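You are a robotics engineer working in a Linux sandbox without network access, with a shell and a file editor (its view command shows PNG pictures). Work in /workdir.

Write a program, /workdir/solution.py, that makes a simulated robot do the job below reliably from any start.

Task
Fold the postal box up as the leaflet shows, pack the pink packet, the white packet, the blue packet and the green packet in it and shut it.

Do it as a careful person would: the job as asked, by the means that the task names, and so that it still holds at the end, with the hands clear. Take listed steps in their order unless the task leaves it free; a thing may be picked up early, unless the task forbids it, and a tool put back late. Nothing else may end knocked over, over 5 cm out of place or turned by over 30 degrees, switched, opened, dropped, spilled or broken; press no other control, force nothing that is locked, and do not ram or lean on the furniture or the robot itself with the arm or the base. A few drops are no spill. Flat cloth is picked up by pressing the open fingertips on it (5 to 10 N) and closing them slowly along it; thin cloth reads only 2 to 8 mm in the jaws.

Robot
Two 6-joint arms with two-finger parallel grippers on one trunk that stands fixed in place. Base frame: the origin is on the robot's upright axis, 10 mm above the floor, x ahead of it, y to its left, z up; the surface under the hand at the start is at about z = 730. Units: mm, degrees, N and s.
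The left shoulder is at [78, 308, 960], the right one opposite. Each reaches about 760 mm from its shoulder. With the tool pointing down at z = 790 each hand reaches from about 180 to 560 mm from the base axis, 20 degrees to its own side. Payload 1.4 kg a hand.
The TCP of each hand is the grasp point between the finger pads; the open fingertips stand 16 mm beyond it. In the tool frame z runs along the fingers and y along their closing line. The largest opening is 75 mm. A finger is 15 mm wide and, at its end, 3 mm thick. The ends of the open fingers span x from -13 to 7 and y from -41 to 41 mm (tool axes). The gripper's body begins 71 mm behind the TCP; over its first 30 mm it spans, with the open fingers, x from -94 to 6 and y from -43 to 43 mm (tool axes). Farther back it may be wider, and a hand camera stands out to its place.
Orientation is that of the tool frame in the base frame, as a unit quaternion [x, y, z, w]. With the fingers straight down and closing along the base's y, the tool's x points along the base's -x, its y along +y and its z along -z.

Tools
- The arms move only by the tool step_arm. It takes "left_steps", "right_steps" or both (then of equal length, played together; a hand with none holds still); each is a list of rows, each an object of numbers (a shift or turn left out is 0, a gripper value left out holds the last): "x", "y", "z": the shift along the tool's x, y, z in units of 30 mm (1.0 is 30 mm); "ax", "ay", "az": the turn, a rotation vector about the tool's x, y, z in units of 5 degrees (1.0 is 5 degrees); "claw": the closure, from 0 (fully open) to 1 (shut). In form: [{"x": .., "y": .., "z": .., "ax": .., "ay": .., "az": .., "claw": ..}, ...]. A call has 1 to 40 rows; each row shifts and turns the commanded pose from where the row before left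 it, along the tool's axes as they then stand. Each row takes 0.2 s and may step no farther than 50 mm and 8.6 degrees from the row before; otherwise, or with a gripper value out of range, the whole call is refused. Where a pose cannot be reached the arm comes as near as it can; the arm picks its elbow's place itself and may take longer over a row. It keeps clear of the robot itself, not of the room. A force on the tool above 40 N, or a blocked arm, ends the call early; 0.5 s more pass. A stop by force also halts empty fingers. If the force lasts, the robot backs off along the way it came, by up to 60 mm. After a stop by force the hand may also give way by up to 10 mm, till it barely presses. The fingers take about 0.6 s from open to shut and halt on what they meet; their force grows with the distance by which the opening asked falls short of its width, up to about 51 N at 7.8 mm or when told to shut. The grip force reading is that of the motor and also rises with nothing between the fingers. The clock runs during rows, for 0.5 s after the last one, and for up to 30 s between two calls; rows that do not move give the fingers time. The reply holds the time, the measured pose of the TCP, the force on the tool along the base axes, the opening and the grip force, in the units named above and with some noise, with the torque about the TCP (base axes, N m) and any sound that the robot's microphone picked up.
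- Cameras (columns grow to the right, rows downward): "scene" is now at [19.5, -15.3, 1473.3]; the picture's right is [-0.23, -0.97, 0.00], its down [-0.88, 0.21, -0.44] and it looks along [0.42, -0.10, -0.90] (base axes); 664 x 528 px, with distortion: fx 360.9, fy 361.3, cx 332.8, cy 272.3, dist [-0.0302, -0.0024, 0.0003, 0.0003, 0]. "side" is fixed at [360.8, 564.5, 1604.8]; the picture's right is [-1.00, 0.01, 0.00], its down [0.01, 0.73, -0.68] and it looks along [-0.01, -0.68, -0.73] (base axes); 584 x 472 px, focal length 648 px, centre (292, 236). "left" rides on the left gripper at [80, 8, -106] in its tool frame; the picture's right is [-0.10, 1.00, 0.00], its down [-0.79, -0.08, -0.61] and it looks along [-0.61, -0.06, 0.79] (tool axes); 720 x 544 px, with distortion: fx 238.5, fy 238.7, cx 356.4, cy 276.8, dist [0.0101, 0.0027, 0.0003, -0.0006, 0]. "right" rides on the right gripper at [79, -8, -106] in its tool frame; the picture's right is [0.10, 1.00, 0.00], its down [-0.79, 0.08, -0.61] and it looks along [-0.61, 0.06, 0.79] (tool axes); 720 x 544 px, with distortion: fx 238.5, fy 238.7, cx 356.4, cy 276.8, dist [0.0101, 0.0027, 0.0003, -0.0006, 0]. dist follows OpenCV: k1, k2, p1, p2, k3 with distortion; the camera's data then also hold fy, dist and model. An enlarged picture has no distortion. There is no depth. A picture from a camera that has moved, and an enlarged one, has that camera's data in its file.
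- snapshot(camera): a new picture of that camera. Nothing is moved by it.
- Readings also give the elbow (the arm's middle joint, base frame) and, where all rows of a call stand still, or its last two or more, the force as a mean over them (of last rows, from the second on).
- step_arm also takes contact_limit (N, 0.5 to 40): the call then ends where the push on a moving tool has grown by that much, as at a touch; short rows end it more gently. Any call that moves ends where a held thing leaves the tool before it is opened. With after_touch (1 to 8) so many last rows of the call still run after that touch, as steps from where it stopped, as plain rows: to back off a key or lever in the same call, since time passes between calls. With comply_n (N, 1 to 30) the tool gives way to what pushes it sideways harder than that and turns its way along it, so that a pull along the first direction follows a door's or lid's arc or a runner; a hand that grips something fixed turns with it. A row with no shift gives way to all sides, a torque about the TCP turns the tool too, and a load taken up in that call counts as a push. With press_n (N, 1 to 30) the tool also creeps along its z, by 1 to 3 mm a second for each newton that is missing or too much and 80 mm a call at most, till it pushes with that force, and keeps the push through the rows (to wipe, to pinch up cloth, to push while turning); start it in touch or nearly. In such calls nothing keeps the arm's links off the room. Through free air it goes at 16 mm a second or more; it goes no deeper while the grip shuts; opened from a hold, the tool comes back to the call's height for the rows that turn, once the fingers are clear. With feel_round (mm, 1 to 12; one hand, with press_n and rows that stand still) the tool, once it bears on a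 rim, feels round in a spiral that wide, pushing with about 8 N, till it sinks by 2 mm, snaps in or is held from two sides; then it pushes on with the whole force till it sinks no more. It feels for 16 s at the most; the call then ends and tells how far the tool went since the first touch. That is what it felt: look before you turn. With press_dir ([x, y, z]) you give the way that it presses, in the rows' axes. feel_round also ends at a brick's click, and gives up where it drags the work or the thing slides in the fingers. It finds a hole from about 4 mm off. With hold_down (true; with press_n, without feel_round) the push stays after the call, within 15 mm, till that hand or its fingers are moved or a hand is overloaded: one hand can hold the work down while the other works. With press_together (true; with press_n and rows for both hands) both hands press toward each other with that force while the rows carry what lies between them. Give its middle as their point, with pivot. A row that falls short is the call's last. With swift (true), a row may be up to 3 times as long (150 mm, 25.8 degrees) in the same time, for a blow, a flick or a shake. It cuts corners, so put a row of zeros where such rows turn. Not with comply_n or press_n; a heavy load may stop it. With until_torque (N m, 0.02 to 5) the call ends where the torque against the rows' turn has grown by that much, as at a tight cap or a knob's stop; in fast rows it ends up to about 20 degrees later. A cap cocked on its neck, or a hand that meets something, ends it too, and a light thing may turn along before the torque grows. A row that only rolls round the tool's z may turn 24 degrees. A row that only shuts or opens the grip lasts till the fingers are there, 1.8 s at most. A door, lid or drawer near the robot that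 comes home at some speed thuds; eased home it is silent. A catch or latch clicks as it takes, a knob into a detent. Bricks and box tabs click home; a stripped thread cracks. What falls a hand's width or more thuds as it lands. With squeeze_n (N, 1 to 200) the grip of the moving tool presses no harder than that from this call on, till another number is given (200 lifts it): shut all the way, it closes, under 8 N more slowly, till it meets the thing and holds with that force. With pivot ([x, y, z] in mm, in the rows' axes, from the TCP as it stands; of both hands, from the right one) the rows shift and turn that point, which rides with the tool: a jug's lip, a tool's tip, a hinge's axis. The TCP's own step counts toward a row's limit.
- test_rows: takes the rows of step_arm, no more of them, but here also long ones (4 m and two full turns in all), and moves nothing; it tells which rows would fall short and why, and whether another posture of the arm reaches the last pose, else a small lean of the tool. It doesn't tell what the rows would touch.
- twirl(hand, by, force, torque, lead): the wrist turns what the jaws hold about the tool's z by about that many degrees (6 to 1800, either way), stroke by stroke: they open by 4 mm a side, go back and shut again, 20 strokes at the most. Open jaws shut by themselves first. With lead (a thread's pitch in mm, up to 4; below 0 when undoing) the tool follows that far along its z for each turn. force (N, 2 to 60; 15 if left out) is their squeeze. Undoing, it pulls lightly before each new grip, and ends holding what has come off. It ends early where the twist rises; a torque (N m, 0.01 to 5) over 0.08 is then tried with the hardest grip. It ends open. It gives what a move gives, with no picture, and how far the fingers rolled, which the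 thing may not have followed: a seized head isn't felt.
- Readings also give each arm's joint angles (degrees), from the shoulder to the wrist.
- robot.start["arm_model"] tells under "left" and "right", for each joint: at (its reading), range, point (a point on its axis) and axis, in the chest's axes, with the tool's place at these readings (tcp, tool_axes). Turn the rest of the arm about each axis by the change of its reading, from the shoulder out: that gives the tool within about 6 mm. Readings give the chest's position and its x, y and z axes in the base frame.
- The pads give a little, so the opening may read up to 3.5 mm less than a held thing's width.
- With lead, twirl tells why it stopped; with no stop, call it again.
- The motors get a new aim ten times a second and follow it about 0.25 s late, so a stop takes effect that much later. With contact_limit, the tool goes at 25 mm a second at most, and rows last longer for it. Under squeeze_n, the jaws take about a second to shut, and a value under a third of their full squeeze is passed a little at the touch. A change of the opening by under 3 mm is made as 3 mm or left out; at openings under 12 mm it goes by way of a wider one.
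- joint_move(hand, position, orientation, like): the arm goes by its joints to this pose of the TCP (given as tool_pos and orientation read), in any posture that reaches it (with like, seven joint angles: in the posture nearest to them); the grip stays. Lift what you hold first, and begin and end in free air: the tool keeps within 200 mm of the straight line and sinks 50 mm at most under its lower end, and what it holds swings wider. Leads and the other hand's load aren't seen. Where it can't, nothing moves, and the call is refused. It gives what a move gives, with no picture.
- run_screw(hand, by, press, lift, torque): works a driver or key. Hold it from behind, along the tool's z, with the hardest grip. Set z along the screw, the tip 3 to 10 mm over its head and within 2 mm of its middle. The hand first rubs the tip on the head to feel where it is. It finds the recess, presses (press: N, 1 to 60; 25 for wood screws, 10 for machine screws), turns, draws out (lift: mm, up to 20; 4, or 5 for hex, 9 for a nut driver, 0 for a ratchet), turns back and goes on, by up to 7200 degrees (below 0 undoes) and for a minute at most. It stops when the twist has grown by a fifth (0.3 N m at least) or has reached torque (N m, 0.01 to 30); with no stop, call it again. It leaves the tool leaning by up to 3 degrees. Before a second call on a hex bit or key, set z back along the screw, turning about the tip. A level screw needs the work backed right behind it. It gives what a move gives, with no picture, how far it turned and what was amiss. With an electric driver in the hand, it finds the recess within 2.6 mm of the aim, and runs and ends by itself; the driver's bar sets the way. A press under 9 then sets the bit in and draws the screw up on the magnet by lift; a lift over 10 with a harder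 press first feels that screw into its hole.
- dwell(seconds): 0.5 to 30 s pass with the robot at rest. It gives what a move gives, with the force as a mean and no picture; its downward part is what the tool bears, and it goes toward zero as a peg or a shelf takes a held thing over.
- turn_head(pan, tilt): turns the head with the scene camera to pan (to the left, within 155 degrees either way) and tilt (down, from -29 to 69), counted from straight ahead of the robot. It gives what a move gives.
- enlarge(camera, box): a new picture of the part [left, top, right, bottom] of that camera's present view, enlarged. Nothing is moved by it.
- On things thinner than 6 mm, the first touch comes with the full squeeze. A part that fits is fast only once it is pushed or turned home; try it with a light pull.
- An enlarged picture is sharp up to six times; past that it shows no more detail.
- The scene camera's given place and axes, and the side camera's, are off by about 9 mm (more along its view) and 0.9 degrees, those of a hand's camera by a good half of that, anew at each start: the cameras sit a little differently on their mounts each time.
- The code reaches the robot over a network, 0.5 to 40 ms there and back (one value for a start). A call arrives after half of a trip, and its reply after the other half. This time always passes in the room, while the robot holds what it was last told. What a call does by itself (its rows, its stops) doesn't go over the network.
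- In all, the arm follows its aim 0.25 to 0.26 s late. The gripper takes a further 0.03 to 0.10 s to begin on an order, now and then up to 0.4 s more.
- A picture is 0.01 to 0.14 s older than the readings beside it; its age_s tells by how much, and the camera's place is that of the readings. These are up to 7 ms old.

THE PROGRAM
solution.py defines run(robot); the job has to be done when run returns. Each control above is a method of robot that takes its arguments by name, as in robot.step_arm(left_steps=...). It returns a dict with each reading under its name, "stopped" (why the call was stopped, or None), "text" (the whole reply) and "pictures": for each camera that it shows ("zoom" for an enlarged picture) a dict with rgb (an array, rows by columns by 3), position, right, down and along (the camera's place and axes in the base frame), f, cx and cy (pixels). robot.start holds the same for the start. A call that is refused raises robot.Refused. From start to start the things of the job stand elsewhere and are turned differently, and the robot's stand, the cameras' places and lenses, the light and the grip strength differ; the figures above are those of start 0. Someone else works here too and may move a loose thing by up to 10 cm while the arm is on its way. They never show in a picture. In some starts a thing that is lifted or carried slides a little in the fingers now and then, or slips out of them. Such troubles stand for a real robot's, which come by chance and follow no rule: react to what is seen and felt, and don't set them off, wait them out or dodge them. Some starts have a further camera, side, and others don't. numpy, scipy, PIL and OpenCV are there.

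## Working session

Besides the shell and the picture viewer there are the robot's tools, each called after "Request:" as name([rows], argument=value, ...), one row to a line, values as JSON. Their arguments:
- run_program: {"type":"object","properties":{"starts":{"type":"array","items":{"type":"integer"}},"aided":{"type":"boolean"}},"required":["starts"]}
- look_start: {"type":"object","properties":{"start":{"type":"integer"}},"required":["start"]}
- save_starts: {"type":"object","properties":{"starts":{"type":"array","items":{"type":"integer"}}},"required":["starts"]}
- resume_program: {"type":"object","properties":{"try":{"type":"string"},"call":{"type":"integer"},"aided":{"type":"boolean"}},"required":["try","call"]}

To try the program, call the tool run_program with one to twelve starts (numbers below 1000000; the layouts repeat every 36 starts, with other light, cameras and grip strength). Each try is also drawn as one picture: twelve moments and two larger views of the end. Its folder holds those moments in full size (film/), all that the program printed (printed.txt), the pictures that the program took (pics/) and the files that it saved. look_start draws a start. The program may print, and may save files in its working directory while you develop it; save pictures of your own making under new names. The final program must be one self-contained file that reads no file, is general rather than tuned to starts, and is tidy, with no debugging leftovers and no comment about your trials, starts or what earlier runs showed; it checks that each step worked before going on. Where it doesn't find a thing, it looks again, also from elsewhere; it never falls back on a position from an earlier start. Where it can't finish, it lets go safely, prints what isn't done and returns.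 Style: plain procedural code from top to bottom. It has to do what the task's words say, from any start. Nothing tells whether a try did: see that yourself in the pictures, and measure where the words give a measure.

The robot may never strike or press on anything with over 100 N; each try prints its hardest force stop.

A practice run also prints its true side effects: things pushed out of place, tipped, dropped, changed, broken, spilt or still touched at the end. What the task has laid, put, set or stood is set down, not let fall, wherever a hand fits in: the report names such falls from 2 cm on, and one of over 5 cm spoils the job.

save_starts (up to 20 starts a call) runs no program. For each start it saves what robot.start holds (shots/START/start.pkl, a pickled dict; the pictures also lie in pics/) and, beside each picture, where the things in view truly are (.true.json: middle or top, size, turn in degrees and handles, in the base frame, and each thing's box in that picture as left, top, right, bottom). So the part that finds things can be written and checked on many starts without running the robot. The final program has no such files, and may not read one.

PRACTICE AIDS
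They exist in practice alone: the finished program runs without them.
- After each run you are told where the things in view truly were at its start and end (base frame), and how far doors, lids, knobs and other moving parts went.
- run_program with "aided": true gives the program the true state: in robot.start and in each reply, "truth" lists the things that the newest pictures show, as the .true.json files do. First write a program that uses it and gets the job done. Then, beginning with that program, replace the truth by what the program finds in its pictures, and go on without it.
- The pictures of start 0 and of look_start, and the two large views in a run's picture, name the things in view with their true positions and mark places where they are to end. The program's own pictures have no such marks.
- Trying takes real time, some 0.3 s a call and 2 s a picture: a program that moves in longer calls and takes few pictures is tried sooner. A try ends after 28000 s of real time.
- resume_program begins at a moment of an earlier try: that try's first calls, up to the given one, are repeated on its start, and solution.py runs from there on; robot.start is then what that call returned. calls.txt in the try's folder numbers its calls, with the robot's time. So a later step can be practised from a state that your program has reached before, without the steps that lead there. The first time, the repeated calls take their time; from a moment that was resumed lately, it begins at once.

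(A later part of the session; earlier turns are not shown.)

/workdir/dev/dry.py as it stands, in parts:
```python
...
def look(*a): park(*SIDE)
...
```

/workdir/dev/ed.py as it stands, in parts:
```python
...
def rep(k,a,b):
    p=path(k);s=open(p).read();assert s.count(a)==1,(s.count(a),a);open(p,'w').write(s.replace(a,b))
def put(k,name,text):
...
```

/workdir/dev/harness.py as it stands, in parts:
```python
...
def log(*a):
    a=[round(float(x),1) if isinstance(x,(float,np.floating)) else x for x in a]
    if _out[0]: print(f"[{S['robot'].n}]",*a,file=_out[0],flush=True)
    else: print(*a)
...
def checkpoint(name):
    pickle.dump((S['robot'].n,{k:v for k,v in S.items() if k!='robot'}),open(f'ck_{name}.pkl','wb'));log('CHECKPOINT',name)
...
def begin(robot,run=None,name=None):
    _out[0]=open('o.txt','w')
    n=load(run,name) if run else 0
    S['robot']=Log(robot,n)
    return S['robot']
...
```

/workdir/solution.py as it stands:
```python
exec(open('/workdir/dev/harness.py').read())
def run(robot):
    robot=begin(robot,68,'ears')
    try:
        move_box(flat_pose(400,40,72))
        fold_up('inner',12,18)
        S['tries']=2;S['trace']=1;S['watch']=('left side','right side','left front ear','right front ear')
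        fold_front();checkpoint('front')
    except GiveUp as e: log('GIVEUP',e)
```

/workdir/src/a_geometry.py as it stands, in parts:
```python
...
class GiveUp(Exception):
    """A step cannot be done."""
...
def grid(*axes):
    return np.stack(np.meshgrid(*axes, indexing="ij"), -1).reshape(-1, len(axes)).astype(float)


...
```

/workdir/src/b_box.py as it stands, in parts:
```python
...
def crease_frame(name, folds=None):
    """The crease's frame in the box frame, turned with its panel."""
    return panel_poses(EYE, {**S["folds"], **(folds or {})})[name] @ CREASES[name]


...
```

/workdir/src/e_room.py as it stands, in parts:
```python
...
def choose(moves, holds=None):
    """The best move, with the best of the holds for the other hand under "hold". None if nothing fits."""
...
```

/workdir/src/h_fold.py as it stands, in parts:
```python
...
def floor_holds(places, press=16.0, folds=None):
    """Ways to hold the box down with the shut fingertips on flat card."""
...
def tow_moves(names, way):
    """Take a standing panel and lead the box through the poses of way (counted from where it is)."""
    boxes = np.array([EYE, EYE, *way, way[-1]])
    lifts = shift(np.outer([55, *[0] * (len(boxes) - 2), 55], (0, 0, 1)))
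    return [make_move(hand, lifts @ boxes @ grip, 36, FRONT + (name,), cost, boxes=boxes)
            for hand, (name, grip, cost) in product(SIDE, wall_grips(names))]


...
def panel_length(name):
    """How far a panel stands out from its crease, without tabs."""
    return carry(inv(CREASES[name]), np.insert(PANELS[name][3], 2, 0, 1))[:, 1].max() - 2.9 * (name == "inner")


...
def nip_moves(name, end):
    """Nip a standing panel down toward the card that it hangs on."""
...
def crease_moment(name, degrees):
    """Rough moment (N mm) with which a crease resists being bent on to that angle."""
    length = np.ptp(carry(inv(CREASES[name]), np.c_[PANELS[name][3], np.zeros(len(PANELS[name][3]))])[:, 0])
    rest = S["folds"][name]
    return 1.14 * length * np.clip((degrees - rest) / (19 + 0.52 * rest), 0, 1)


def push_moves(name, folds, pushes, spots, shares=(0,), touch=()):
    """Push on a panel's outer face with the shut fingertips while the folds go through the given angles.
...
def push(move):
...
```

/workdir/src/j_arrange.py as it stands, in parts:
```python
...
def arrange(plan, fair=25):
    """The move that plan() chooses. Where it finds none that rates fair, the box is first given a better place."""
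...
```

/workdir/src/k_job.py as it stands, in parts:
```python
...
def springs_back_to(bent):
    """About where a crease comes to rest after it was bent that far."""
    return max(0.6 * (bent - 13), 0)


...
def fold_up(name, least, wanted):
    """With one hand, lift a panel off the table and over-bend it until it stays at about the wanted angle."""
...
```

```bash
cd /workdir && cat src/e_room.py src/i_pack.py src/j_arrange.py src/k_job.py
```

```text
# ---------------------------------------------------------------- room to move

# The robot as balls: (link, x, y, z, radius) for the arm, (x, y, z, radius) from the fingertips for the hand.
ARM_BALLS = [(1, 0, 0, 20, 50), (1, 0, 0, 105, 45), (1, 0, 0, 185, 45), (1, 0, 0, 264, 58), (2, 50, 0, 55, 52),
             (2, 115, 0, 60, 40), (2, 180, 0, 60, 38), (2, 245, 0, 60, 46), (3, 37, 0, 25, 40),
             (3, 74, 0, 60, 42), (3, 74, 0, 0, 38)]
PALM_BALLS = np.array([(-44, 0, -150, 31), (-44, 0, -122, 31), (-83, 0, -118, 18),
                       (10, 0, -138, 14), (45, 0, -138, 16), (87, 0, -136, 26)]
                      + [(x, y, -95, 19) for x in (-80, -44, -7) for y in (-30, 0, 30)], float)
BODY = len(ARM_BALLS) + len(PALM_BALLS)


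def list_finger_balls():
    balls = []
    for depth in (1, 7, 14, 22, 31, 41, 52, 64, 76):
        radius = np.interp(depth, (0, 28, 70), (1, 3, 12))
        back = np.interp(depth, (0, 48, 60, 68), (-5, -48, -65, -92)) + radius
        for x in np.linspace(7 - radius, back, int((7 - radius - back) / (7 + radius)) + 2):
            balls += [(x, radius, -depth, radius), (x, -radius, -depth, radius)]
    return np.array(balls)


FINGER_BALLS = list_finger_balls()
OUTER_BALLS = np.r_[3:BODY, BODY + np.flatnonzero(np.isin(FINGER_BALLS[:, 2], (-1, -41, -76)))]
PARKED = np.array([-45, 0, 85, 82, 90, 0.0])


def placed(pose, balls):
    centres = balls[..., :3] @ np.swapaxes(pose[..., :3, :3], -1, -2) + pose[..., None, :3, 3]
    return np.concatenate([centres, np.broadcast_to(balls[..., 3:], centres.shape[:-1] + (1,))], -1)


def finger_balls(width):
    return FINGER_BALLS + np.sign(FINGER_BALLS) * [0, 0.5, 0, 0] * np.asarray(width, float)[..., None, None]


def robot_balls(hand, q, width):
    """All balls of one arm, in the table frame: the first BODY of them are not fingers."""
    frames = true_frames(hand, q)
    tip = frames[-1] @ TIP
    return np.concatenate([placed(frames[ball[0]], np.array([ball[1:]], float)) for ball in ARM_BALLS]
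                          + [placed(tip, PALM_BALLS), placed(tip, finger_balls(width))], -2)


def block_gaps(balls, pose, half):
    """Distance of each ball from a block with that middle pose and those half sizes."""
    beyond = np.abs((balls[..., :3] - pose[..., None, :3, 3]) @ pose[..., :3, :3]) - half
    outside = np.maximum(beyond, 0)
    return np.sqrt((outside * outside).sum(-1)) + np.minimum(beyond.max(-1), 0) - balls[..., 3]


def ball_gaps(balls, others):
    """Distance of each ball from the nearest of the others."""
    others = others.reshape(-1, 4)
    gaps = cdist(balls.reshape(-1, 4)[:, :3], others[:, :3]) - others[:, 3]
    return gaps.min(1).reshape(balls.shape[:-1]) - balls[..., 3]


MAP = grid(np.arange(-200, 1000, 10), np.arange(-900, 900, 10), [0]).reshape(120, 180, 3)


def read_map(name, points):
    """How far points lie within the table's edge ("table"), or from what else stands on it ("clear")."""
    cells = np.clip(np.rint((points[..., :2] - MAP[0, 0, :2]) / 10).astype(int), 0, (119, 179))
    return S[name][cells[..., 0], cells[..., 1]]


def trunk_blocks():
    """The robot's shoulder plate and the mast of its head."""
    return [(shift(40, 0, 830 - S["table_z"]), (120, 430, 30)), (shift(-30, 0, 1200 - S["table_z"]), (50, 40, 350))]


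def panel_blocks(box, folds):
    blocks = {}
    for name, pose in panel_poses(box, folds).items():
        outline = np.array(PANELS[name][3])
        low, high = outline.min(0), outline.max(0)
        blocks[name] = (pose @ shift(*(low + high) / 2, CARD / 2), np.r_[(high - low) / 2, CARD / 2])
    return blocks


def work_blocks(box=None, folds=None):
    """The box's panels and the packets, as they are or as they would be."""
    blocks = panel_blocks(S["box"] if box is None else box, {**S["folds"], **(folds or {})})
    for name, pose in S["packets"].items():
        blocks[name] = (pose @ shift(0, 0, PACKETS[name][2] / 2), np.array(PACKETS[name]) / 2)
    return blocks


def spare_room(balls, blocks, touch=()):
    """Millimetres to spare for each pose of an arm. Its fingers may meet what touch names."""
    near = balls[..., 4:, :]
    own = norm(balls[..., 11:, None, :3] - balls[..., None, :3, :3], axis=-1).min(-1) - balls[..., 11:, 3] - 55
    spare = [own.min(-1)] + [block_gaps(near, *block).min(-1) - 8 for block in trunk_blocks() + S["obstacles"]]
    gaps = {name: block_gaps(near, *block) for name, block in blocks.items()}
    gaps["table"] = near[..., 2] - near[..., 3]
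    for name, gap in gaps.items():
        spare.append(1.5 * gap[..., :BODY - 4].min(-1) - 3)
        if name not in touch:
            spare.append(3 * gap[..., BODY - 4:].min(-1) - 3)
    return np.min(spare, axis=0)


def joint_line(a, b, step):
    return np.linspace(a, b, int(np.abs((b - a) * [1, 1, 1, 0.7, 0.6, 0.6]).max() / step) + 2)


def find_way(hand, goal, bulk=0.0):
    """Joint waypoints that take an arm to goal through free air, or None. Its load stands out by bulk."""
    blocks, other = work_blocks(), OTHER[hand]
    others = robot_balls(other, np.array([S["q"][other], aimed_joints(other)]), S["width"][other])

    def spare(path):
        balls = robot_balls(hand, path, S["width"][hand])
        balls[:, BODY:BODY + 8, 3] += bulk
        return np.minimum(spare_room(balls, blocks), ball_gaps(balls, others).min(-1) - 15)

    def free(a, b):
        path = joint_line(a, b, 1.5)
        from_ends = np.abs(path[:, None] - ends).max(-1)
        return (spare(path) > np.minimum((at_ends - 2 + 0.7 * from_ends).min(-1), 18)).all()

    ends = np.array([S["q"][hand], goal])
    at_ends = spare(ends)
    if free(*ends):
        return [goal]
    rng = np.random.default_rng(0)
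    trees = [[ends[0]]], [[ends[1]]]
    for k in range(400):
        grown, facing = trees[k % 2], trees[1 - k % 2]
        branch = grown[rng.integers(len(grown))]
        q = branch[-1] + rng.uniform(0.3, 1.5) * rng.normal([0, -10, -6, 8, 0, 0], [8, 6, 8, 12, 8, 12])
        if joint_room(q) > 2 and q[1] > -35 and free(branch[-1], q):
            grown.append(branch + [q])
            for rest in sorted(facing, key=lambda way: norm(way[-1] - q))[:2] + facing[-1:]:
                if free(q, rest[-1]):
                    return (grown[-1] + rest[::-1])[::1 - 2 * (k % 2)][1:]
    return None


def travel(hand, goal, bulk=0.0):
    """Take an arm to joint angles goal through free air."""
    for _ in range(3):
        way = find_way(hand, goal, bulk)
        if way is None:
            break
        way = [S["q"][hand]] + way
        if follow(hand, np.vstack([joint_line(a, b, 5)[1:] for a, b in zip(way, way[1:])])):
            return
    raise GiveUp(f"the {hand} arm finds no free way")


def park(*hands):
    for hand in hands:
        if np.abs(S["want"][hand] - PARKED).max() > 1:
            travel(hand, PARKED)
        if hand in S["unsure"]:
            # A stop leaves the commanded pose only roughly known; a joint move sets it anew.
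            S["aim"][hand] = aim = foot(hand) @ arm_frames(hand, PARKED)[-1]
            take_readings(S["robot"].joint_move(hand=hand, position=aim[:3, 3].tolist(), like=np.insert(PARKED, 2, 0).tolist(),
                                                orientation=Rotation.from_matrix(aim[:3, :3]).as_quat().tolist()))
            S["unsure"].remove(hand)


# A move is a dict: hand, tips (fingertip poses in the box frame, the first in free air), widths,
# forces (box frame), touch, cost, and the folds or box poses that it brings about on the way.

def make_move(hand, tips, widths, touch, cost, forces=(0, 0, 0), **more):
    return dict(hand=hand, tips=np.array(tips), widths=np.broadcast_to(widths, len(tips)), touch=touch, cost=cost,
                forces=np.broadcast_to(forces, (len(tips), 3)), **more)


def within_reach(hand, moves, most):
    """That hand's moves which its joints allow, the most promising first."""
    own = [move for move in moves if move["hand"] == hand]
    for poses in (slice(2, 3), slice(None)):
        if not own:
            return []
        paths = tip_joints(hand, S["box"] @ np.array([move["tips"][poses] for move in own]))
        rooms = joint_room(paths).min(1)
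        good = (rooms > 2) & (np.abs(np.diff(paths, axis=1)) < 100).all((1, 2))
        own = [move for move, ok in zip(own, good) if ok]
    found = [{**move, "path": path, "score": min(2 * room, 30) - move["cost"]}
             for move, path, room in zip(own, paths[good], rooms[good])]
    return sorted(found, key=lambda move: -move["score"])[:most]


def with_room(moves):
    """Those of one hand's like moves that have room, each with its millimetres to spare and the balls it sweeps."""
    if not moves:
        return []
    hand, count = moves[0]["hand"], len(moves[0]["tips"])
    path, widths, forces = (np.concatenate([move[key] for move in moves]) for key in ("path", "widths", "forces"))
    folds = {name: np.concatenate([np.broadcast_to(move["folds"][name], count) for move in moves])
             for name in moves[0].get("folds") or ()}
    boxes = np.concatenate([move["boxes"] for move in moves]) if "boxes" in moves[0] else EYE
    aims = path + force_lead(hand, path, forces @ S["box"][:3, :3].T)
    balls, aimed = robot_balls(hand, path, widths), robot_balls(hand, aims, widths)[:, OUTER_BALLS]
    spares = np.min([spare_room(balls, work_blocks(S["box"] @ boxes, folds), moves[0]["touch"]),
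                     block_gaps(aimed[:, 1:], *trunk_blocks()[0]).min(1) - 8,
                     10 * np.minimum(aims - JOINT_LOW - [0, 0, 15, 0, 5, 0], JOINT_HIGH - [0, 0, 0, 0, 5, 0] - aims).min(1),
                     np.where(forces[:, 2] < -5, read_map("table", balls[:, BODY]) - 20, 30)], 0).reshape(-1, count).min(1)
    swept = np.stack([balls[:, OUTER_BALLS], aimed], 1).reshape(len(moves), count, -1, 4)
    return [{**move, "spare": min(spare, 30), "balls": own} for move, spare, own in zip(moves, spares, swept) if spare > 0]


def choose(moves, holds=None):
    """The best move, with the best of the holds for the other hand under "hold". None if nothing fits."""
    best = {"score": -np.inf}
    for hand in SIDE:
        own = within_reach(hand, moves, 240)
        helps = with_room(within_reach(OTHER[hand], holds, 300)) if own and holds else []
        if holds and not helps:
            continue
        costs, spares = np.reshape([(30 - hold["score"], hold["spare"]) for hold in helps], (-1, 2)).T
        held = np.array([hold["balls"][-1] for hold in helps])
        ceiling = (spares - costs).max() if holds else 30
        while own and own[0]["score"] + ceiling > best["score"] + 3:
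            for move in with_room(own[:20]):
                scores = move["score"] + (np.minimum(move["spare"], spares) - costs if holds else np.r_[move["spare"]])
                hopeful = np.flatnonzero(scores > best["score"])
                if holds and len(hopeful):
                    gaps = ball_gaps(held[hopeful, 4::3], move["balls"][1::3, 4:len(OUTER_BALLS)]).min(1) - 15
                    hopeful = hopeful[(gaps > 0) & (move["score"] + gaps - costs[hopeful] > best["score"])]
                    gaps = ball_gaps(held[hopeful], move["balls"]).min(1) - 15
                    scores[hopeful] = np.minimum(scores[hopeful], move["score"] + gaps - costs[hopeful])
                    hopeful = hopeful[gaps > 0]
                if len(hopeful):
                    i = hopeful[scores[hopeful].argmax()]
                    best = {**move, "score": scores[i], "hold": helps[i] if holds else None}
            own = own[20:]
    return best if "hand" in best else None


def begin_move(move):
    """Bring the hand, with the right opening, to the move's first pose."""
    hand = move["hand"]
    if abs(S["width"][hand] - move["widths"][0]) > 2:
        set_jaws(hand, move["widths"][0])
    goal = tip_joints(hand, S["box"] @ move["tips"][0])
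    travel(hand, goal if joint_room(goal) > -3 else move["path"][0])


def go_through(move, first, last, step=4.0, **options):
    """Play the move's poses first to last, with its forces, step mm a row."""
    tips, forces, widths = [], [], []
    for i in range(first, last + 1):
        part = between(move["tips"][max(i - 1, 0)], move["tips"][i], step, min(step, 6))
        tips += part
        forces += list(np.linspace(move["forces"][max(i - 1, 0)], move["forces"][i], len(part) + 1)[1:])
        widths += list(np.linspace(move["widths"][max(i - 1, 0)], move["widths"][i], len(part) + 1)[1:])
    path = tip_joints(move["hand"], S["box"] @ np.array(tips))
    if not np.isfinite(path).all():
        return False
    options.setdefault("jaws", widths)
    return follow(move["hand"], path, np.array(forces) @ S["box"][:3, :3].T,
                  np.outer(widths, (0, move.get("finger", 0) / 2, 0)), **options)
# ---------------------------------------------------------------- the packets

SLOTS = [flat_pose(x, y, 90) for x in (-46, 24) for y in (-44, 44)]


def is_packed(name):
    return (np.abs((inv(S["box"]) @ S["packets"][name])[:2, 3]) < (85, 100)).all()


def carry_moves(name, goals):
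    """Take a packet by its long sides and set it down at one of the goals (box frame)."""
    start = inv(S["box"]) @ S["packets"][name]
    width = PACKETS[name][1]
    moves = []
    for heading, lean, roll, skew in product((0, 180), (-42, -28, -14, 0, 15, 28, 38), (0, -14, 14), (0, -18, 18)):
        grip = shift(0, 0, 4 + abs(roll) * 0.55 + 4 * (lean > 30)) @ turn(0, roll) @ pointing(heading, lean) @ shift(lean / 8, 0, 0)
        grip[2, 3] -= lean / 8 * np.sin(np.radians(lean))
        take = start @ turn(2, skew) @ grip
        for hand, goal, flip in product(SIDE, goals, (0, 180)):
            put = goal @ turn(2, flip) @ grip
            tips = shift(np.outer((50, 0, 85, 85, 0, 0, 70), (0, 0, 1))) @ np.array([take] * 3 + [put] * 4)
            moves.append(make_move(hand, tips, (75, 75, width, width, width, width + 14, width + 14), ("table", "floor", name),
                                   abs(lean + 5) / 4 + abs(roll) + abs(skew) * 0.8, goal=goal, name=name))
    return moves


def carry_packet(move):
    hand, name = move["hand"], move["name"]
    park(OTHER[hand])
    begin_move(move)
    go_through(move, 1, 1, 8)
    set_jaws(hand, 0, squeeze_n=6)
    go_through(move, 2, 2, 10, jaws=0, carrying=True)
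    del S["packets"][name]
    travel(hand, move["path"][3], 28)
    go_through(move, 4, 4, 8, jaws=0, carrying=True)
    set_jaws(hand, move["widths"][5])
    go_through(move, 6, 6, 10)
    S["packets"][name] = S["box"] @ move["goal"]
# ---------------------------------------------------------------- making room

# Both arms reach round a box that stands about here, midway between them and across the way they face.
HANDY = np.array([430.0, 10.0, 78.0])


def outline_at(boxes):
    """Points along the edges of the box's panels, for each of those box poses."""
    return carry(np.reshape(boxes, (-1, 4, 4)), (pose_stack(EYE, S["folds"])[EDGE_PANEL] @ EDGES)[::5, :3, 3])


def standing_room(boxes):
    """Millimetres that the box has to spare at each pose: from other things, the robot and the table's edge."""
    points = outline_at(boxes)
    from_trunk = np.where(points[..., 2] > 25, points[..., 0] - 175, np.abs(points[..., :2]).max(-1) - 95)
    gaps = np.minimum(read_map("clear", points) - 18, from_trunk)
    return np.minimum(gaps.min(1), read_map("table", carry(boxes, [(0, 0, 0), (-70, 0, 0)])).min(1) - 65)


def way_to(goal):
    return np.array([S["box"]] + between(S["box"], goal, 25, 5))


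def packets_in_way(goal):
    """The packets that the box would meet on its way to goal, or that would leave the fingers no room there."""
    points = outline_at(way_to(goal))[..., :2]
    gaps = {name: norm(points - pose[:2, 3], axis=-1) for name, pose in S["packets"].items() if not is_packed(name)}
    return [name for name, gap in gaps.items() if gap.min() < 52 or gap[-1].min() < 75]


def best_place(plan):
    """The box pose at which plan() rates best once the packets are out of the way, and that rating."""
    here, packets = S["box"], S["packets"]
    places = HANDY + grid(np.arange(-100, 161, 20), np.arange(-200, 161, 20), np.arange(-48, 25, 6))
    places = np.vstack([flat_numbers(here), places[standing_room(flat_pose(*places.T)) > 0]])
    boxes, scaled = flat_pose(*places.T), places * (1, 0.6, 3)
    corners = read_map("table", carry(boxes, grid((-90, 90), (-105, 105), [0]))).min(1)
    costs = 0.15 * np.maximum(10 - corners, 0) + 0.04 * norm(scaled - HANDY * (1, 0.6, 3), axis=1)
    ratings, untried = {}, np.full(len(places), 200.0)
    while len(ratings) < 36 and untried.max() > 0:
        best = max(ratings, key=ratings.get, default=0)
        pull = 4 * costs if len(ratings) < 22 or ratings[best] < -50 else norm(scaled - scaled[best], axis=1) * 0.8
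        i = np.where(untried > 0, untried - pull, -np.inf).argmax() if ratings else 0
        room = standing_room(way_to(boxes[i]))
        untried[i] = 0
        if room.min() >= min(room[0], 0):
            untried = np.minimum(untried, norm(scaled - scaled[i], axis=1))
            cost = costs[i] + 2 * len(packets_in_way(boxes[i])) + 4 * (i > 0)
            S["box"], S["packets"] = boxes[i], {}
            move = plan()
            S["box"], S["packets"] = here, packets
            ratings[i] = move["score"] - cost if move else -99
            if ratings[i] > 36:
                break
    best = max(ratings, key=ratings.get)
    log("place", places[best], ratings[best], len(ratings), "overhang", -corners[best])
    return boxes[best], ratings[best] + costs[0]


def set_aside(name, goal):
    """Put a packet down where the box can go to goal, and be worked on, without meeting it."""
    spots = MAP[(S["table"] > 55) & (S["clear"] > 58) & (MAP[..., 0] > 250)]
    others = [pose[:3, 3] for other, pose in S["packets"].items() if other != name]
    way = way_to(goal)
    swept, handy = (cdist(spots, np.vstack([outline_at(boxes).reshape(-1, 3) * (1, 1, 0),
                                            *carry(boxes, grid(np.arange(-300, 100, 50), (-40, 40), [0]))])).min(1)
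                    for boxes in (way, np.array([goal, flat_pose(*HANDY)])))
    free = (swept > 58) & (cdist(spots, outline_at(goal)[0] * (1, 1, 0)).min(1) > 80) & (cdist(spots, others).min(1) > 92)
    moves = []
    for hand in SIDE:
        out = spots - foot(hand)[:3, 3] * (1, 1, 0)
        costs = np.where(free, np.interp(norm(out, axis=1), (200, 300, 540, 660, 700), (40, 0, 0, 25, 99))
                         + np.interp(handy, (50, 160), (25, 0)), np.inf)
        for _ in range(5):
            i = costs.argmin()
            if costs[i] < 90:
                place = inv(S["box"]) @ flat_pose(*spots[i, :2], np.degrees(np.arctan2(out[i, 1], out[i, 0])))
                moves += [{**move, "cost": move["cost"] + costs[i]} for move in carry_moves(name, [place]) if move["hand"] == hand]
            costs[norm(spots - spots[i], axis=1) < 60] = np.inf
    move = choose(moves)
    log("aside", name, flat_numbers(S["packets"][name]), move and (move["hand"], flat_numbers(S["box"] @ move["goal"]), round(move["score"])))
    if move:
        carry_packet(move)
        look_at_packets()
    return bool(move)


def move_box(goal):
    """Clear the way and tow the box to goal by one of its standing walls, if need be in stages."""
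    for _ in range(10):
        look_at_packets()
        if not any(set_aside(name, goal) for name in packets_in_way(goal)):
            break
    walls = [name for name in ("left side", "right side", "front") if S["folds"][name] > 70]
    for _ in range(4):
        way = inv(S["box"]) @ way_to(goal)
        if norm(flat_numbers(way[-1]) * (1, 1, 3)) < 12:
            break
        move = next(filter(None, (choose(tow_moves(walls, way[1:int(share * len(way)) + 2])) for share in (1, 0.6, 0.3))), None)
        log("tow", flat_numbers(S["box"]), move and (move["hand"], flat_numbers(S["box"] @ move["boxes"][-1]), round(move["score"])), packets_in_way(goal))
        if move:
            tow(move)
            look()


def arrange(plan, fair=25):
    """The move that plan() chooses. Where it finds none that rates fair, the box is first given a better place."""
    move = plan()
    for _ in range(3):
        if move and move["score"] > fair:
            break
        goal, rating = best_place(plan)
        if rating < (move["score"] + 4 if move else -50):
            break
        move_box(goal)
        move, fair = plan(), min(fair, rating - 10)
    if not move:
        raise GiveUp("the arms find no room for the next step")
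    return move
# ---------------------------------------------------------------- the job, step by step

LOCKED = {"front": 90, "top": 78, "inner": 102, "left side": 89, "right side": 89, "left front ear": 90, "right front ear": 90}


def springs_back_to(bent):
    """About where a crease comes to rest after it was bent that far."""
    return max(0.6 * (bent - 13), 0)


def survey(robot):
    wake(robot)
    find_blank()
    if robot.start.get("truth") is not None: S["T"] = S["box"] @ inv(gather([])[1])
    look_at_packets()
    map_table(S["scene_picture"], colour_maps(S["scene_picture"]))
    for hand in SIDE:
        calibrate(hand)


def fold_up(name, least, wanted):
    """With one hand, lift a panel off the table and over-bend it until it stays at about the wanted angle."""
    misses = 0
    while (now := S["folds"][name]) < least:
        if now < 29:
            moves = lift_moves(name, (-2, -1.2, -2.8)[misses % 3])
            lift(arrange(lambda: choose(moves)))
            S["folds"][name] = 0.75 * now + 18
        else:
            moves = nip_moves(name, min(wanted / 0.6 + 18 + 6 * misses, 175))
            nip(move := arrange(lambda: choose(moves)))
            S["folds"][name] = max(springs_back_to(move["folds"][name].max() - 8), now)
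        look(name)
        misses += S["folds"][name] < now + 5
        if misses > 8:
            raise GiveUp(f"the {name} does not stay up")


def fold_ear(name):
    for _ in range(4):
        if S["folds"][name] > 72:
            return
        angles = np.linspace(S["folds"][name], 160, 10)
        up = np.sign(crease_frame(name)[2, 0])
        moves = push_moves(name, {name: angles}, crease_moment(name, angles) / 36, [(2 * up, 36), (10 * up, 36)], (0, 0.5))
        holds = floor_holds(grid((-170, -50, 50, 120), (-40, 40)), 12)
        push(arrange(lambda: choose(moves, holds)))
        S["folds"][name] = springs_back_to(155)
        look(name, PANELS[name][0])
    raise GiveUp(f"the {name} does not stay in")


def fold_sides():
    """The side that is easier to reach comes first; the box can then be towed by it."""
    ratings = {name: (choose(lift_moves(name)) or {"score": -99})["score"] for name in ("right side", "left side")}
    for name in sorted(ratings, key=ratings.get, reverse=True):
        fold_up(name, 78, 85)


def fold_front():
    holds = floor_holds(grid((-55, -25), (-40, 0, 40)), 18)
    for _ in range(S.get("tries", 8)):
        if min(S["folds"]["front"], S["folds"]["top"]) < 28:
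            fold_up("inner", 12 - 2 * S["folds"]["front"] - S["folds"]["top"], 18)
            moves = raise_moves()
            push(arrange(lambda: choose(moves, holds), 10))
            S["folds"].update(front=47, top=44)
        else:
            moves = roll_moves()
            roll_front(arrange(lambda: choose(moves, holds)))
            S["folds"].update(LOCKED if S["clicks"] else {"front": 48, "top": 50, "inner": 35})
        look("front", "top", "inner")
        if S["folds"]["front"] > 82:
            return
    raise GiveUp("the front wall's tabs do not lock")


def fold_lid_parts():
    """The wings and the flap are creased while the lid still lies flat, where it can be pressed on."""
    fold_up("flap", 50, 58)
    for name in ("right wing", "left wing"):
        fold_up(name, 86, 95)


def fold_back():
    holds = floor_holds(grid((0, 20, 45), (-30, 0, 30)), 14, {"back": 90, "lid": 18})
    for _ in range(6):
        for name in ("left back ear", "right back ear"):
            fold_ear(name)
        if S["folds"]["back"] > 20:
            return
        if S["folds"]["back"] < 9:
            moves = hoist_moves(42)
            hoist(arrange(lambda: choose(moves, holds), 15))
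            S["folds"]["back"] = 13
        else:
            moves = back_moves()
            push(arrange(lambda: choose(moves, holds), 0))
            S["folds"]["back"] = 27
        look("back", "lid")
    raise GiveUp("the back wall does not come up")


def pack(name):
    for _ in range(6):
        look_at_packets()
        if is_packed(name):
            return
        taken = [(inv(S["box"]) @ pose)[:3, 3] for pose in S["packets"].values()]
        slots = [slot for slot in SLOTS if norm(taken - slot[:3, 3], axis=1).min() > 45]
        carry_packet(arrange(lambda: choose(carry_moves(name, slots)), 10))
    raise GiveUp(f"the {name} packet is not in the box")


def shut_lid():
    for _ in range(S.get("tries", 4)):
        swings = swing_moves(), stop_holds(1, {"back": 90, "lid": 62})
        tucks = tuck_moves(), stop_holds(-1, {"back": 90, "lid": 70})
        shut(arrange(lambda: plan_shutting(swings, tucks), 5))
        look("back", "lid", "flap")
        if S["folds"]["back"] + S["folds"]["lid"] > 174:
            return
    raise GiveUp("the lid does not stay shut")
```

```bash
cd /workdir && cat dev/o; cut -c1-170 runs/073_start25/o.txt | head -60; cat runs/039_start25/solution.py | head -50; ls runs | tail -15; ls dev
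```

```text
#!/bin/bash
d=$(ls -dv /workdir/runs/* | tail -1); echo $d; grep -v -e "TEXT.*out of reach" -e "land " $d/o.txt | sed 's/front 90 top 7. inner 10.//; s/RS 89 RFE 90//; s/LS 89 LFE 90//; s/(the readings.*//; s/; the commanded.*//' | cut -c1-${1:-135}
[485] tow [500.7  28.8  43.3] ('right', array([400.,  40.,  72.]), 26) []
[494] look [403.  43.  72.] err [-0.1 -0.2 -0.4] 0.97 0.92 
[494] lift left 50.6
[498] land [-0.7 -1.5  2.1]
[512] look [404.  46.  72.] err [-0.5 -0.3 -0.3] 0.97 0.93 inner 16/16
[512] push left 27.3
[521] 2 front 0/0 top 0/-1 inner 16/16 LS 70 RS 64 LFE 82 RFE 81 | err -1 0 -0 | F -0 -0 -1 w 0 40 | box 1 0 0 0
[522] 3 front 12/7 top 5/5 inner 21/26 LS 70 RS 64 LFE 82 RFE 81 | err 1 1 0 | F -2 -1 -1 w 0 41 | box 1 0 0 0
[524] 4 front 23/13 top 5/11 inner 25/39 LS 70 RS 64 LFE 82 RFE 81 | err -2 1 1 | F -3 -1 -0 w 0 41 | box 1 0 0 0
[525] 5 front 34/21 top 5/12 inner 25/41 LS 70 RS 64 LFE 82 RFE 81 | err 0 1 -1 | F -3 -1 -1 w 0 40 | box 1 0 0 0
[526] 6 front 46/34 top 5/12 inner 25/40 LS 70 RS 64 LFE 82 RFE 81 | err 2 -1 0 | F -4 -1 -1 w 0 40 | box 1 0 0 0
[527] 7 front 58/51 top 5/11 inner 25/39 LS 70 RS 64 LFE 82 RFE 81 | err -3 -3 3 | F -3 -1 -2 w 0 40 | box 1 0 0 0
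[528] 8 front 69/64 top 5/9 inner 25/35 LS 70 RS 64 LFE 82 RFE 81 | err -3 -2 2 | F -2 0 -1 w 0 40 | box 1 0 0 0
[529] 9 front 80/77 top 5/8 inner 25/31 LS 70 RS 64 LFE 84 RFE 83 | err 0 -1 -1 | F -2 1 -1 w 0 40 | box 1 0 0 0
[530] 10 front 92/89 top 5/7 inner 25/29 LS 70 RS 64 LFE 93 RFE 94 | err 2 2 -2 | F -2 0 -2 w 0 41 | box 1 0 0 0
[531] 11 front 92/97 top 14/7 inner 30/28 LS 69 RS 65 LFE 113 RFE 107 | err -2 3 -1 | F -4 -1 -5 w 0 41 | box 1 0 0 0
[532] 12 front 92/101 top 28/13 inner 30/41 LS 68 RS 65 LFE 128 RFE 122 | err -5 3 -4 | F -3 -1 -9 w 0 40 | box 1 0 0 0
[533] 13 front 92/103 top 44/15 inner 30/46 LS 68 RS 65 LFE 138 RFE 129 | err -1 3 0 | F -1 -3 -12 w 0 40 | box 1 0 0 0
[535] 14 front 90/104 top 60/16 inner 30/50 LS 67 RS 66 LFE 140 RFE 137 | err 0 2 5 | F 1 -5 -14 w 0 40 | box 1 0 0 0
[536] 15 front 86/105 top 76/18 inner 30/51 LS 66 RS 68 LFE 140 RFE 140 | err -2 2 10 | F 3 -9 -22 w 0 41 | box 1 0 0 0
[538] 16 front 82/105 top 90/19 inner 30/51 LS 67 RS 68 LFE 142 RFE 142 | err -5 3 12 | F 5 -13 -29 w 0 40 | box 1 0 0 0
[539] 16 front 82/105 top 90/20 inner 30/51 LS 68 RS 69 LFE 143 RFE 143 | err -5 3 11 | F 5 -18 -36 w 0 40 | box 1 0 0 0
[545] look [404.  46.  72.] err [-0.5 -0.3 -0.3] 0.95 0.88 front 60/60 top 7/7 inner 27/27
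[545] push left 39.4
[552] 2 front 60/60 top 7/7 inner 27/27 LS 67 RS 68 LFE 82 RFE 82 | err 1 -5 1 | F -0 -0 -1 w 0 40 | box 0 0 0 0
[553] 3 front 64/71 top 7/7 inner 32/27 LS 67 RS 68 LFE 82 RFE 82 | err -5 4 -4 | F -1 0 1 w 0 41 | box 0 0 0 0
[555] 4 front 68/76 top 7/7 inner 36/27 LS 67 RS 68 LFE 84 RFE 84 | err -5 5 -3 | F -1 -0 0 w 0 41 | box 0 0 0 0
[556] 5 front 72/77 top 7/7 inner 36/27 LS 67 RS 68 LFE 84 RFE 84 | err -2 2 0 | F -1 -0 -1 w 0 41 | box 0 0 0 0
[557] 6 front 76/80 top 7/7 inner 36/27 LS 67 RS 68 LFE 85 RFE 85 | err -1 0 1 | F -1 -0 -1 w 0 41 | box 0 0 0 0
[558] 7 front 80/83 top 7/8 inner 36/28 LS 67 RS 68 LFE 87 RFE 87 | err 0 1 0 | F -1 -0 -2 w 0 40 | box 0 0 0 0
[559] 8 front 84/86 top 7/8 inner 36/28 LS 67 RS 68 LFE 88 RFE 88 | err 2 0 0 | F -1 -1 -2 w 0 40 | box 0 0 0 0
[560] 9 front 88/90 top 7/9 inner 36/31 LS 68 RS 68 LFE 96 RFE 96 | err -0 1 -1 | F -1 -1 -1 w 0 40 | box 0 0 0 0
[561] 10 front 92/94 top 7/9 inner 36/31 LS 68 RS 68 LFE 101 RFE 101 | err 1 0 -1 | F -1 -1 -2 w 0 41 | box 0 0 0 0
[562] 11 front 92/97 top 14/14 inner 41/39 LS 69 RS 69 LFE 110 RFE 110 | err -2 1 -2 | F -2 -0 -4 w 0 41 | box 0 0 0 0
[563] 12 front 92/98 top 28/16 inner 41/44 LS 69 RS 69 LFE 114 RFE 114 | err 1 1 -0 | F -2 -1 -8 w 0 40 | box 0 0 0 0
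[565] 13 front 92/98 top 44/17 inner 41/46 LS 70 RS 70 LFE 117 RFE 117 | err 5 1 5 | F -2 -3 -13 w 0 40 | box 0 0 0 0
[566] 14 front 90/98 top 60/18 inner 41/47 LS 70 RS 71 LFE 119 RFE 118 | err 5 1 12 | F -2 -4 -15 w 0 40 | box 0 0 0 0
[568] 15 front 86/98 top 76/20 inner 41/49 LS 71 RS 71 LFE 120 RFE 120 | err 0 0 18 | F -4 -7 -19 w 0 40 | box 0 0 0 0
[569] 16 front 82/99 top 90/21 inner 41/49 LS 72 RS 72 LFE 122 RFE 122 | err -4 -0 22 | F -4 -10 -26 w 0 40 | box 0 0 0 0
[575] look [404.  46.  72.] err [ 0.6  0.3 -0.2] 0.96 0.87 front 60/60 top 8/8 inner 27/27
[575] GIVEUP the front wall's tabs do not lock
exec(open('/workdir/dev/harness.py').read())
def run(robot):
    robot=begin(robot,38,'hooked')
    move=S['move'];hand, last = move["hand"], len(move["tips"]) - 3
    bear_through(move,12,last,floating=range(12,30))
    slide(hand,tip_pose(hand));see()
    S['folds'].update(front=90,top=72,inner=108)
    set_jaws(hand,16);slide(hand,at((88,45,12),pointing(90,5)),4)
    set_jaws(hand,0,squeeze_n=15);st(hand);see()
    leave_hold(move['hold']);park('right')
    slide(hand,at((88,95,12),pointing(90,5)),4);see()
    checkpoint('pinched')
    y=here(hand)[1]-4
    for lean,f in ((15,0),(20,0),(23,0),(24,5),(24,10),(25,15),(25,20),(26,25),(26,30),(26,35),(26,40)):
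        q=tip_joints(hand,at((88,y,12),pointing(90,lean)))
        ok=follow(hand,np.linspace(S['want'][hand],q,4)[1:],(0,0,-f),(-92,0,-85));log(q);st(hand,f);tell()
        if not ok: break
    sidez(100,(100,0,30))
    slide(hand,at((88,y,12),pointing(90,15)),4);tell()
    set_jaws(hand,32,squeeze_n=200);tell()
    slide(hand,at((88,y,112),pointing(90,0)),8)
    see();park('left','right');sidez(80,(100,0,30))
    checkpoint('front')
061_start25
062_start25
063_start25
064_start24
064_start25
064_start32
065_start24
066_start25
067_start25
068_start25
069_start25
070_start25
071_start25
072_start25
073_start25
a.png
b.png
base0.py
c.png
cal25.pkl
cal25b.pkl
dry.py
ed.py
exp.py
h_fold_hook.py
harness.py
hinges.py
kin0.py
m0.png
m1.png
m2.png
mont.py
o
ortho.py
rect.py
src_063
steps.py
summ.py
t.py
t1.py
t2.py
t3.py
t_find.py
t_map.py
tr.py
vis0.py
```

```bash
cd /workdir/dev && cat ed.py dry.py | head -70 && python3 - <<'E'
from ed import *
put('k','fold_ear','''def press_over(name, end):
    """While one hand holds the box down, the other bends a standing panel on to that angle."""
    angles, out = np.linspace(S["folds"][name], end, 10), min(0.75 * panel_length(name), 36)
    up = np.sign(crease_frame(name)[2, 0])
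    spots = [(along, out) for along in ((2 * up, 10 * up) if "ear" in name else (0, -30, 30))]
    moves = push_moves(name, {name: angles}, crease_moment(name, angles) / out, spots, (0, 0.5))
    places = (-190, -240, -280) if PANELS[name][0] == "lid" else (-170, -50, 50, 120) if "ear" in name else (-60, 0, 60)
    holds = floor_holds(grid(places, (-40, 40)), 12 if "ear" in name else 16)
    push(arrange(lambda: choose(moves, holds)))
    S["folds"][name] = springs_back_to(end - 5)


def fold_ear(name):
    for end in (148, 155, 160, 165):
        if S["folds"][name] > 70:
            return
        press_over(name, end)
        look(name, PANELS[name][0])
    raise GiveUp(f"the {name} does not stay in")
''')
rep('k','''        else:
            moves = nip_moves(name, min(wanted / 0.6 + 18 + 6 * misses, 175))
''','''        elif now > (50 if standing_walls() else 70):
            press_over(name, end)
        else:
            moves = nip_moves(name, end)
''')
rep('k','''        if now < 29:
''','''        end = min(wanted / 0.6 + 18 + 6 * misses, 175)
        if now < 29:
''')
rep('j','''def move_box(goal):''','''def standing_walls():
    return [name for name in ("left side", "right side", "front") if S["folds"][name] > 70]


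def move_box(goal):''')
rep('j','''    walls = [name for name in ("left side", "right side", "front") if S["folds"][name] > 70]
''','')
rep('j','tow_moves(walls,','tow_moves(standing_walls(),')
E
cd ..; cat > solution.py <<'E'
exec(open('/workdir/dev/harness.py').read())
def run(robot):
    robot=begin(robot,68,'sides')
    try:
        S['trace']=1
        fold_up('left side',88,95);S['trace']=0
        fold_up('right side',88,95);checkpoint('sides')
        for n in ('left front ear','right front ear','left back ear','right back ear'): fold_ear(n)
        checkpoint('ears')
    except GiveUp as e: log('GIVEUP',e)
E
time python3 dev/dry.py 1500
```

```text
# tiny edit helper: from ed import *; rep('h', old, new)
import glob
def path(k): return glob.glob(f'/workdir/src/{k}_*.py')[0] if len(k)==1 else k
def rep(k,a,b):
    p=path(k);s=open(p).read();assert s.count(a)==1,(s.count(a),a);open(p,'w').write(s.replace(a,b))
def put(k,name,text):
    "replace top-level def name (or append)"
    import re
    p=path(k);s=open(p).read();m=re.search(r'^def '+name+r'\(.*?(?=^\S|\Z)',s,re.S|re.M) if name else None
    text=text.strip('\n')
    if m: s=s[:m.start()]+(text+'\n\n\n' if text else '')+s[m.end():]
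    else: assert not name,name;s=s.rstrip('\n')+'\n\n\n'+text
    open(p,'w').write(s.rstrip('\n')+'\n')
# dry run of solution.py against a kinematic stand-in (no physics, no pictures)
import os,sys,time
src=open('/workdir/solution.py').read()
os.makedirs('/tmp/dry',exist_ok=True);os.chdir('/tmp/dry')
exec(src)
class Fake:
    Refused=RuntimeError
    start={'truth':[]}
    def __init__(s): s.p=None;s.sq=200
    def rep(s):
        if s.p is None: s.p={h:foot(h)@arm_frames(h,S['q'][h])[-1] for h in SIDE};s.w=dict(S['width'])
        r={'stopped':None,'text':'','truth':[],'pictures':{}}
        for h in SIDE:
            q=arm_joints(h,inv(foot(h))@s.p[h]);assert np.isfinite(q).all(),'unreachable'
            r.update({h+'_tool_pos':s.p[h][:3,3],h+'_orientation':Rotation.from_matrix(s.p[h][:3,:3]).as_quat(),h+'_joint angles':np.insert(q,2,0),h+'_width':s.w[h],h+'_finger_force':0,h+'_ft_force':np.zeros(3)})
        return r
    def step_arm(s,**k):
        s.rep()
        for h in SIDE:
            rows=k.get(h+'_steps') or []
            assert len(rows)<=40
            for r in rows:
                if 'squeeze_n' in k: s.sq=k['squeeze_n']
                if 'claw' in r: s.w[h]=max(75*(1-r['claw']),42 if s.sq==6 else 2.3)
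            if rows: s.p[h]=foot(h)@arm_frames(h,S['want'][h])[-1]
        return s.rep()
    def __getattr__(s,n): return lambda **k:s.rep()
def look(*a): park(*SIDE)
def look_at_packets(): park(*SIDE)
def calibrate(h): return True
def gather(n): return {},None
def survey(robot):
    run,start=eval(os.environ.get('FROM','65,24'));load((run,start),'cal')
    map_table(S['scene_picture'],colour_maps(S['scene_picture']))
t=time.time()
try: run(Fake())
finally: print(open('o.txt').read()[-int(sys.argv[1]) if len(sys.argv)>1 else -1500:],'dry time',round(time.time()-t,1))
[346] place [350. -10.  54.] 16.8 36 overhang -58.3
[346] tow [462.7 -41.5  30.4] ('left', array([350., -10.,  54.]), 53) []
[354] push right 25.1
[364] 2 LS 80/nan  | err -0 0 -0 | F 0 0 0 w 2 0 | box  None
[365] 3 LS 91/nan  | err -0 0 -0 | F 0 1 -0 w 2 0 | box  None
[366] 4 LS 101/nan  | err -0 0 -0 | F 0 2 -0 w 2 0 | box  None
[368] 5 LS 112/nan  | err -0 0 -0 | F 0 3 -1 w 2 0 | box  None
[369] 6 LS 122/nan  | err -0 0 -0 | F 0 3 -2 w 2 0 | box  None
[370] 7 LS 133/nan  | err -0 0 -0 | F 0 4 -3 w 2 0 | box  None
[371] 8 LS 143/nan  | err -0 0 -0 | F 0 3 -5 w 2 0 | box  None
[372] 9 LS 154/nan  | err -0 0 -0 | F 0 3 -8 w 2 0 | box  None
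[373] 10 LS 164/nan  | err -0 0 -0 | F 0 2 -9 w 2 0 | box  None
[374] 11 LS 175/nan  | err -0 0 -0 | F 0 1 -9 w 2 0 | box  None
[375] 11 LS 175/nan  | err -0 0 -0 | F 0 0 -6 w 2 0 | box  None
[380] place [350. -10.  54.] 20.5 36 overhang -58.3
[380] push left 24.8
[405] CHECKPOINT sides
[405] push left 43.2
[429] push left 46.2
[453] push right 48.8
[477] place [410. 150.  78.] 37.4 4 overhang -10.0
[477] aside pink [571.9 338.   -1.2] ('left', array([610. , 390. ,   9.3]), 37)
[487] aside white [479.3 362.1  10.9] ('left', array([610. , 190. , -11.3]), 25)
[497] tow [350. -10.  54.] ('left', array([410., 150.,  78.]), 60) []
[505] push right 48.8
[529] CHECKPOINT ears
 dry time 113.0
real	1m53.547s
user	1m48.048s
sys	0m5.558s
```

```bash
cd /workdir && grep -E "nip|look" runs/068_start25/o.txt | cut -c1-110 | head -24; cat dev/tr.py
```

```text
[95] look [385.   5.  61.] err [ 0.   0.1 -0.9] 0.88 0.83 LS 19/19
[115] look [371.  12.  62.] err [-0.1 -0.5 -0. ] 0.84 0.81 LS 31/31
[115] nip right 58.0
[135] look [371.  12.  62.] err [ 0.  -0.4 -1. ] 0.85 0.81 LS 57/57
[135] nip right 58.1
[155] look [371.  12.  62.] err [ 0.2 -0.3 -1. ] 0.85 0.81 LS 73/73
[155] nip left 59.8
[175] look [365.  15.  63.] err [ 0.7 -0.2 -0.4] 0.84 0.78 LS 78/78
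[175] nip left 59.8
[195] look [360.  17.  63.] err [ 0.   0.2 -0.8] 0.84 0.72 LS 80/80
[229] look [445.  -9.  31.] err [-0.1  0.  -0.9] 0.86 0.79 
[247] look [456. -25.  31.] err [-0.9 -0.  -0.6] 0.85 0.71 RS 0/0
[265] look [458. -28.  32.] err [-0.4 -0.8 -0.5] 0.84 0.69 RS 17/17
[283] look [464. -38.  31.] err [-0.7 -0.5 -0.8] 0.83 0.66 RS 27/27
[304] look [462. -41.  30.] err [-1.  -0.6 -0.2] 0.82 0.64 RS 54/54
[304] nip right 58.0
[324] look [463. -41.  30.] err [-0.9 -0.8 -0.1] 0.83 0.62 RS 70/70
[324] nip right 58.1
[346] look [463. -41.  30.] err [-0.9  1.  -0.6] 0.80 0.63 RS 78/78
[356] look [351.  32.  83.] err [-0.1 -0.3 -0.6] 0.88 0.74 
[381] look [351.  32.  83.] err [-0.1 -0.3 -0.6] 0.90 0.74 LS 69/69 LFE 82/82
[404] look [351.  32.  83.] err [-0.2 -0.3 -0.6] 0.92 0.78 RS 69/69 RFE 82/82
[427] look [351.  32.  83.] err [-0.3 -0.3 -0.6] 0.93 0.80 LS 80/80 LBE 3/3
[450] look [351.  32.  83.] err [ 0.7 -0.3 -0.6] 0.93 0.78 LS 70/70 LBE 83/83
# trace calls of a run offline: tr.py run start calrun hand fold a-b [a-b..]
exec(open('/workdir/dev/harness.py').read())
run,start,cal=map(int,sys.argv[1:4]);h,names=sys.argv[4],sys.argv[5].split(',');spans=[tuple(map(int,a.split('-'))) for a in sys.argv[6:]]
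load((cal,start),'cal')
L=readlog((run,start));looks={}
f=open(rundir((run,start))+'/looks.pkl','rb')
while 1:
    try: l=pickle.load(f);looks[l['n']]=l['truebox']
    except EOFError: break
R=lambda v:' '.join(f'{x:.0f}' for x in v)
for n,c,kw,r in L:
    if looks.get(n) is not None: S['box']=looks[n]
    if any(a<=n<=b for a,b in spans) and c=='step_arm' and h+'_steps' in kw:
        take_readings(r);T=inv(S['box'])@tip_pose(h);f=truefolds(r['truth']);b=truebox(r['truth']);w=S['width'][h]
        print(n,R((T@[0,w/2,0,1])[:3]),'/',R((T@[0,-w/2,0,1])[:3]) if w>4 else '','| z',R(100*T[:3,2]),'| w',R([w,r[h+'_finger_force']]),'| F',R(S['box'][:3,:3].T@r[h+'_ft_force']),'|',R([f.get(k,np.nan) for k in names]),'| box',R(flat_numbers(inv(S['box'])@S['T']@flat_pose(*b[0][:2],b[1]))) if b else '',b and b[2] or '','STOP' if r['stopped'] else '','CLICK' if 'click' in r['text'] else '')
```

```bash
cd /workdir && python3 dev/tr.py 68 25 66 left 'left side' 160-173 180-193;  python3 dev/tr.py 68 25 66 right 'right side' 330-343
```

```text
160 4 -49 3 / 3 -121 21 | z 2 -24 -97 | w 75 0 | F -0 0 14 | 73 | box -0 3 0   
161 4 -47 2 / 2 -119 19 | z 2 -22 -97 | w 74 0 | F 1 1 18 | 73 | box -0 3 0   
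162 4 -43 1 / 2 -113 27 | z 2 -35 -94 | w 74 0 | F 0 -5 15 | 78 | box -0 3 0   
163 4 -43 0 / 2 -106 29 | z 2 -42 -91 | w 69 0 | F -0 -6 14 | 86 | box -0 3 0   
164 4 -44 0 / 2 -99 28 | z 2 -45 -89 | w 62 0 | F 1 -5 16 | 96 | box -0 3 0   
165 4 -44 -0 / 2 -92 25 | z 1 -47 -88 | w 54 0 | F 1 -5 17 | 106 | box -0 3 0   
166 4 -44 -0 / 3 -85 22 | z 1 -48 -87 | w 47 0 | F 1 -4 15 | 115 | box -0 3 0   
167 4 -44 -0 / 3 -82 20 | z 1 -48 -88 | w 43 0 | F 0 -2 17 | 119 | box -0 3 0   
168 4 -45 0 / 3 -80 18 | z 1 -46 -89 | w 39 0 | F 1 -0 18 | 127 | box -0 3 0   
169 4 -47 1 / 3 -78 15 | z 2 -41 -91 | w 35 3 | F 0 2 17 | 136 | box -0 3 0   
170 4 -51 0 / 3 -80 10 | z 2 -33 -94 | w 30 4 | F -0 -2 17 | 137 | box -0 5 0   
171 4 -55 2 / 3 -124 22 | z 3 -27 -96 | w 71 0 | F 1 4 17 | 78 | box -1 6 0   
172 2 -59 6 / 1 -128 26 | z 1 -29 -96 | w 72 0 | F -1 -4 -1 | 78 | box -1 6 0   
173 2 -57 56 / 1 -126 75 | z 1 -25 -97 | w 72 0 | F -0 -0 -2 | 78 | box -1 6 0   
180 4 -49 3 / 3 -120 25 | z 2 -31 -95 | w 74 0 | F 1 0 16 | 78 | box 0 1 0   
181 3 -47 2 / 1 -118 23 | z 2 -29 -96 | w 74 0 | F 1 -1 18 | 78 | box 0 1 0   
182 3 -43 1 / 2 -111 31 | z 1 -40 -91 | w 74 0 | F 1 -5 16 | 82 | box 0 1 0   
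183 4 -45 0 / 3 -104 29 | z 2 -44 -90 | w 66 0 | F 1 -6 15 | 92 | box 0 1 0   
184 4 -45 0 / 3 -97 27 | z 1 -47 -89 | w 59 0 | F 0 -6 15 | 102 | box 0 1 0   
185 4 -45 0 / 3 -92 26 | z 1 -49 -87 | w 54 0 | F -0 -6 14 | 109 | box 0 1 0   
186 4 -45 -0 / 3 -85 22 | z 2 -49 -87 | w 45 0 | F -1 -6 14 | 119 | box 0 1 0   
187 4 -46 -0 / 3 -83 19 | z 2 -47 -88 | w 42 0 | F 1 1 18 | 123 | box 0 1 0   
188 4 -47 0 / 3 -80 16 | z 2 -43 -90 | w 36 1 | F 1 1 18 | 135 | box 0 1 0   
189 4 -52 0 / 3 -81 12 | z 2 -37 -93 | w 32 4 | F 0 -1 16 | 138 | box 0 1 0   
190 5 -59 2 / 4 -87 10 | z 3 -28 -96 | w 29 4 | F -0 -0 15 | 137 | box 0 1 0   
191 4 -56 2 / 4 -125 23 | z 3 -28 -96 | w 71 0 | F 2 4 18 | 80 | box 0 6 1   
192 1 -61 6 / 2 -129 28 | z 2 -30 -96 | w 72 0 | F 1 6 -1 | 80 | box 0 6 1   
193 3 -53 56 / 2 -122 74 | z 2 -25 -97 | w 72 0 | F -0 1 -3 | 80 | box 0 6 1   
330 -22 126 21 / -22 53 5 | z 1 22 -98 | w 75 0 | F 7 2 6 | 70 | box -0 -1 0   
331 -22 125 19 / -23 53 3 | z 1 21 -98 | w 74 0 | F -2 0 16 | 70 | box -0 -1 0   
332 -22 124 18 / -22 51 3 | z 1 21 -98 | w 74 0 | F 1 2 17 | 70 | box -0 -1 0   
333 -23 120 28 / -22 50 3 | z 1 34 -94 | w 74 0 | F 5 4 15 | 76 | box -0 -1 0   
334 -23 112 32 / -23 50 2 | z 1 44 -90 | w 69 0 | F -2 4 18 | 86 | box -0 -1 0   
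335 -22 105 31 / -22 50 2 | z 0 46 -89 | w 62 0 | F -5 4 17 | 96 | box -0 -1 0   
336 -22 97 28 / -22 51 2 | z 1 49 -87 | w 53 0 | F -8 5 17 | 107 | box -0 -1 0   
337 -22 90 25 / -22 51 2 | z 1 49 -87 | w 46 0 | F 3 5 19 | 115 | box -0 -1 0   
338 -22 88 23 / -22 51 2 | z 1 49 -87 | w 42 0 | F 1 3 16 | 119 | box -0 -1 0   
339 -22 84 20 / -22 52 3 | z 2 48 -87 | w 36 0 | F 5 1 15 | 131 | box -0 -1 0   
340 -22 83 16 / -22 55 3 | z 2 43 -90 | w 31 4 | F -3 2 15 | 137 | box -0 -1 0   
341 -22 87 13 / -22 61 5 | z 1 31 -95 | w 27 4 | F 2 3 14 | 139 | box 0 -1 1   
342 -22 128 25 / -22 60 3 | z 1 29 -96 | w 72 0 | F -1 1 14 | 78 | box -0 -2 1   
343 -22 130 29 / -22 61 7 | z 1 30 -95 | w 72 0 | F -7 -1 -0 | 78 | box -0 -2 1   
```

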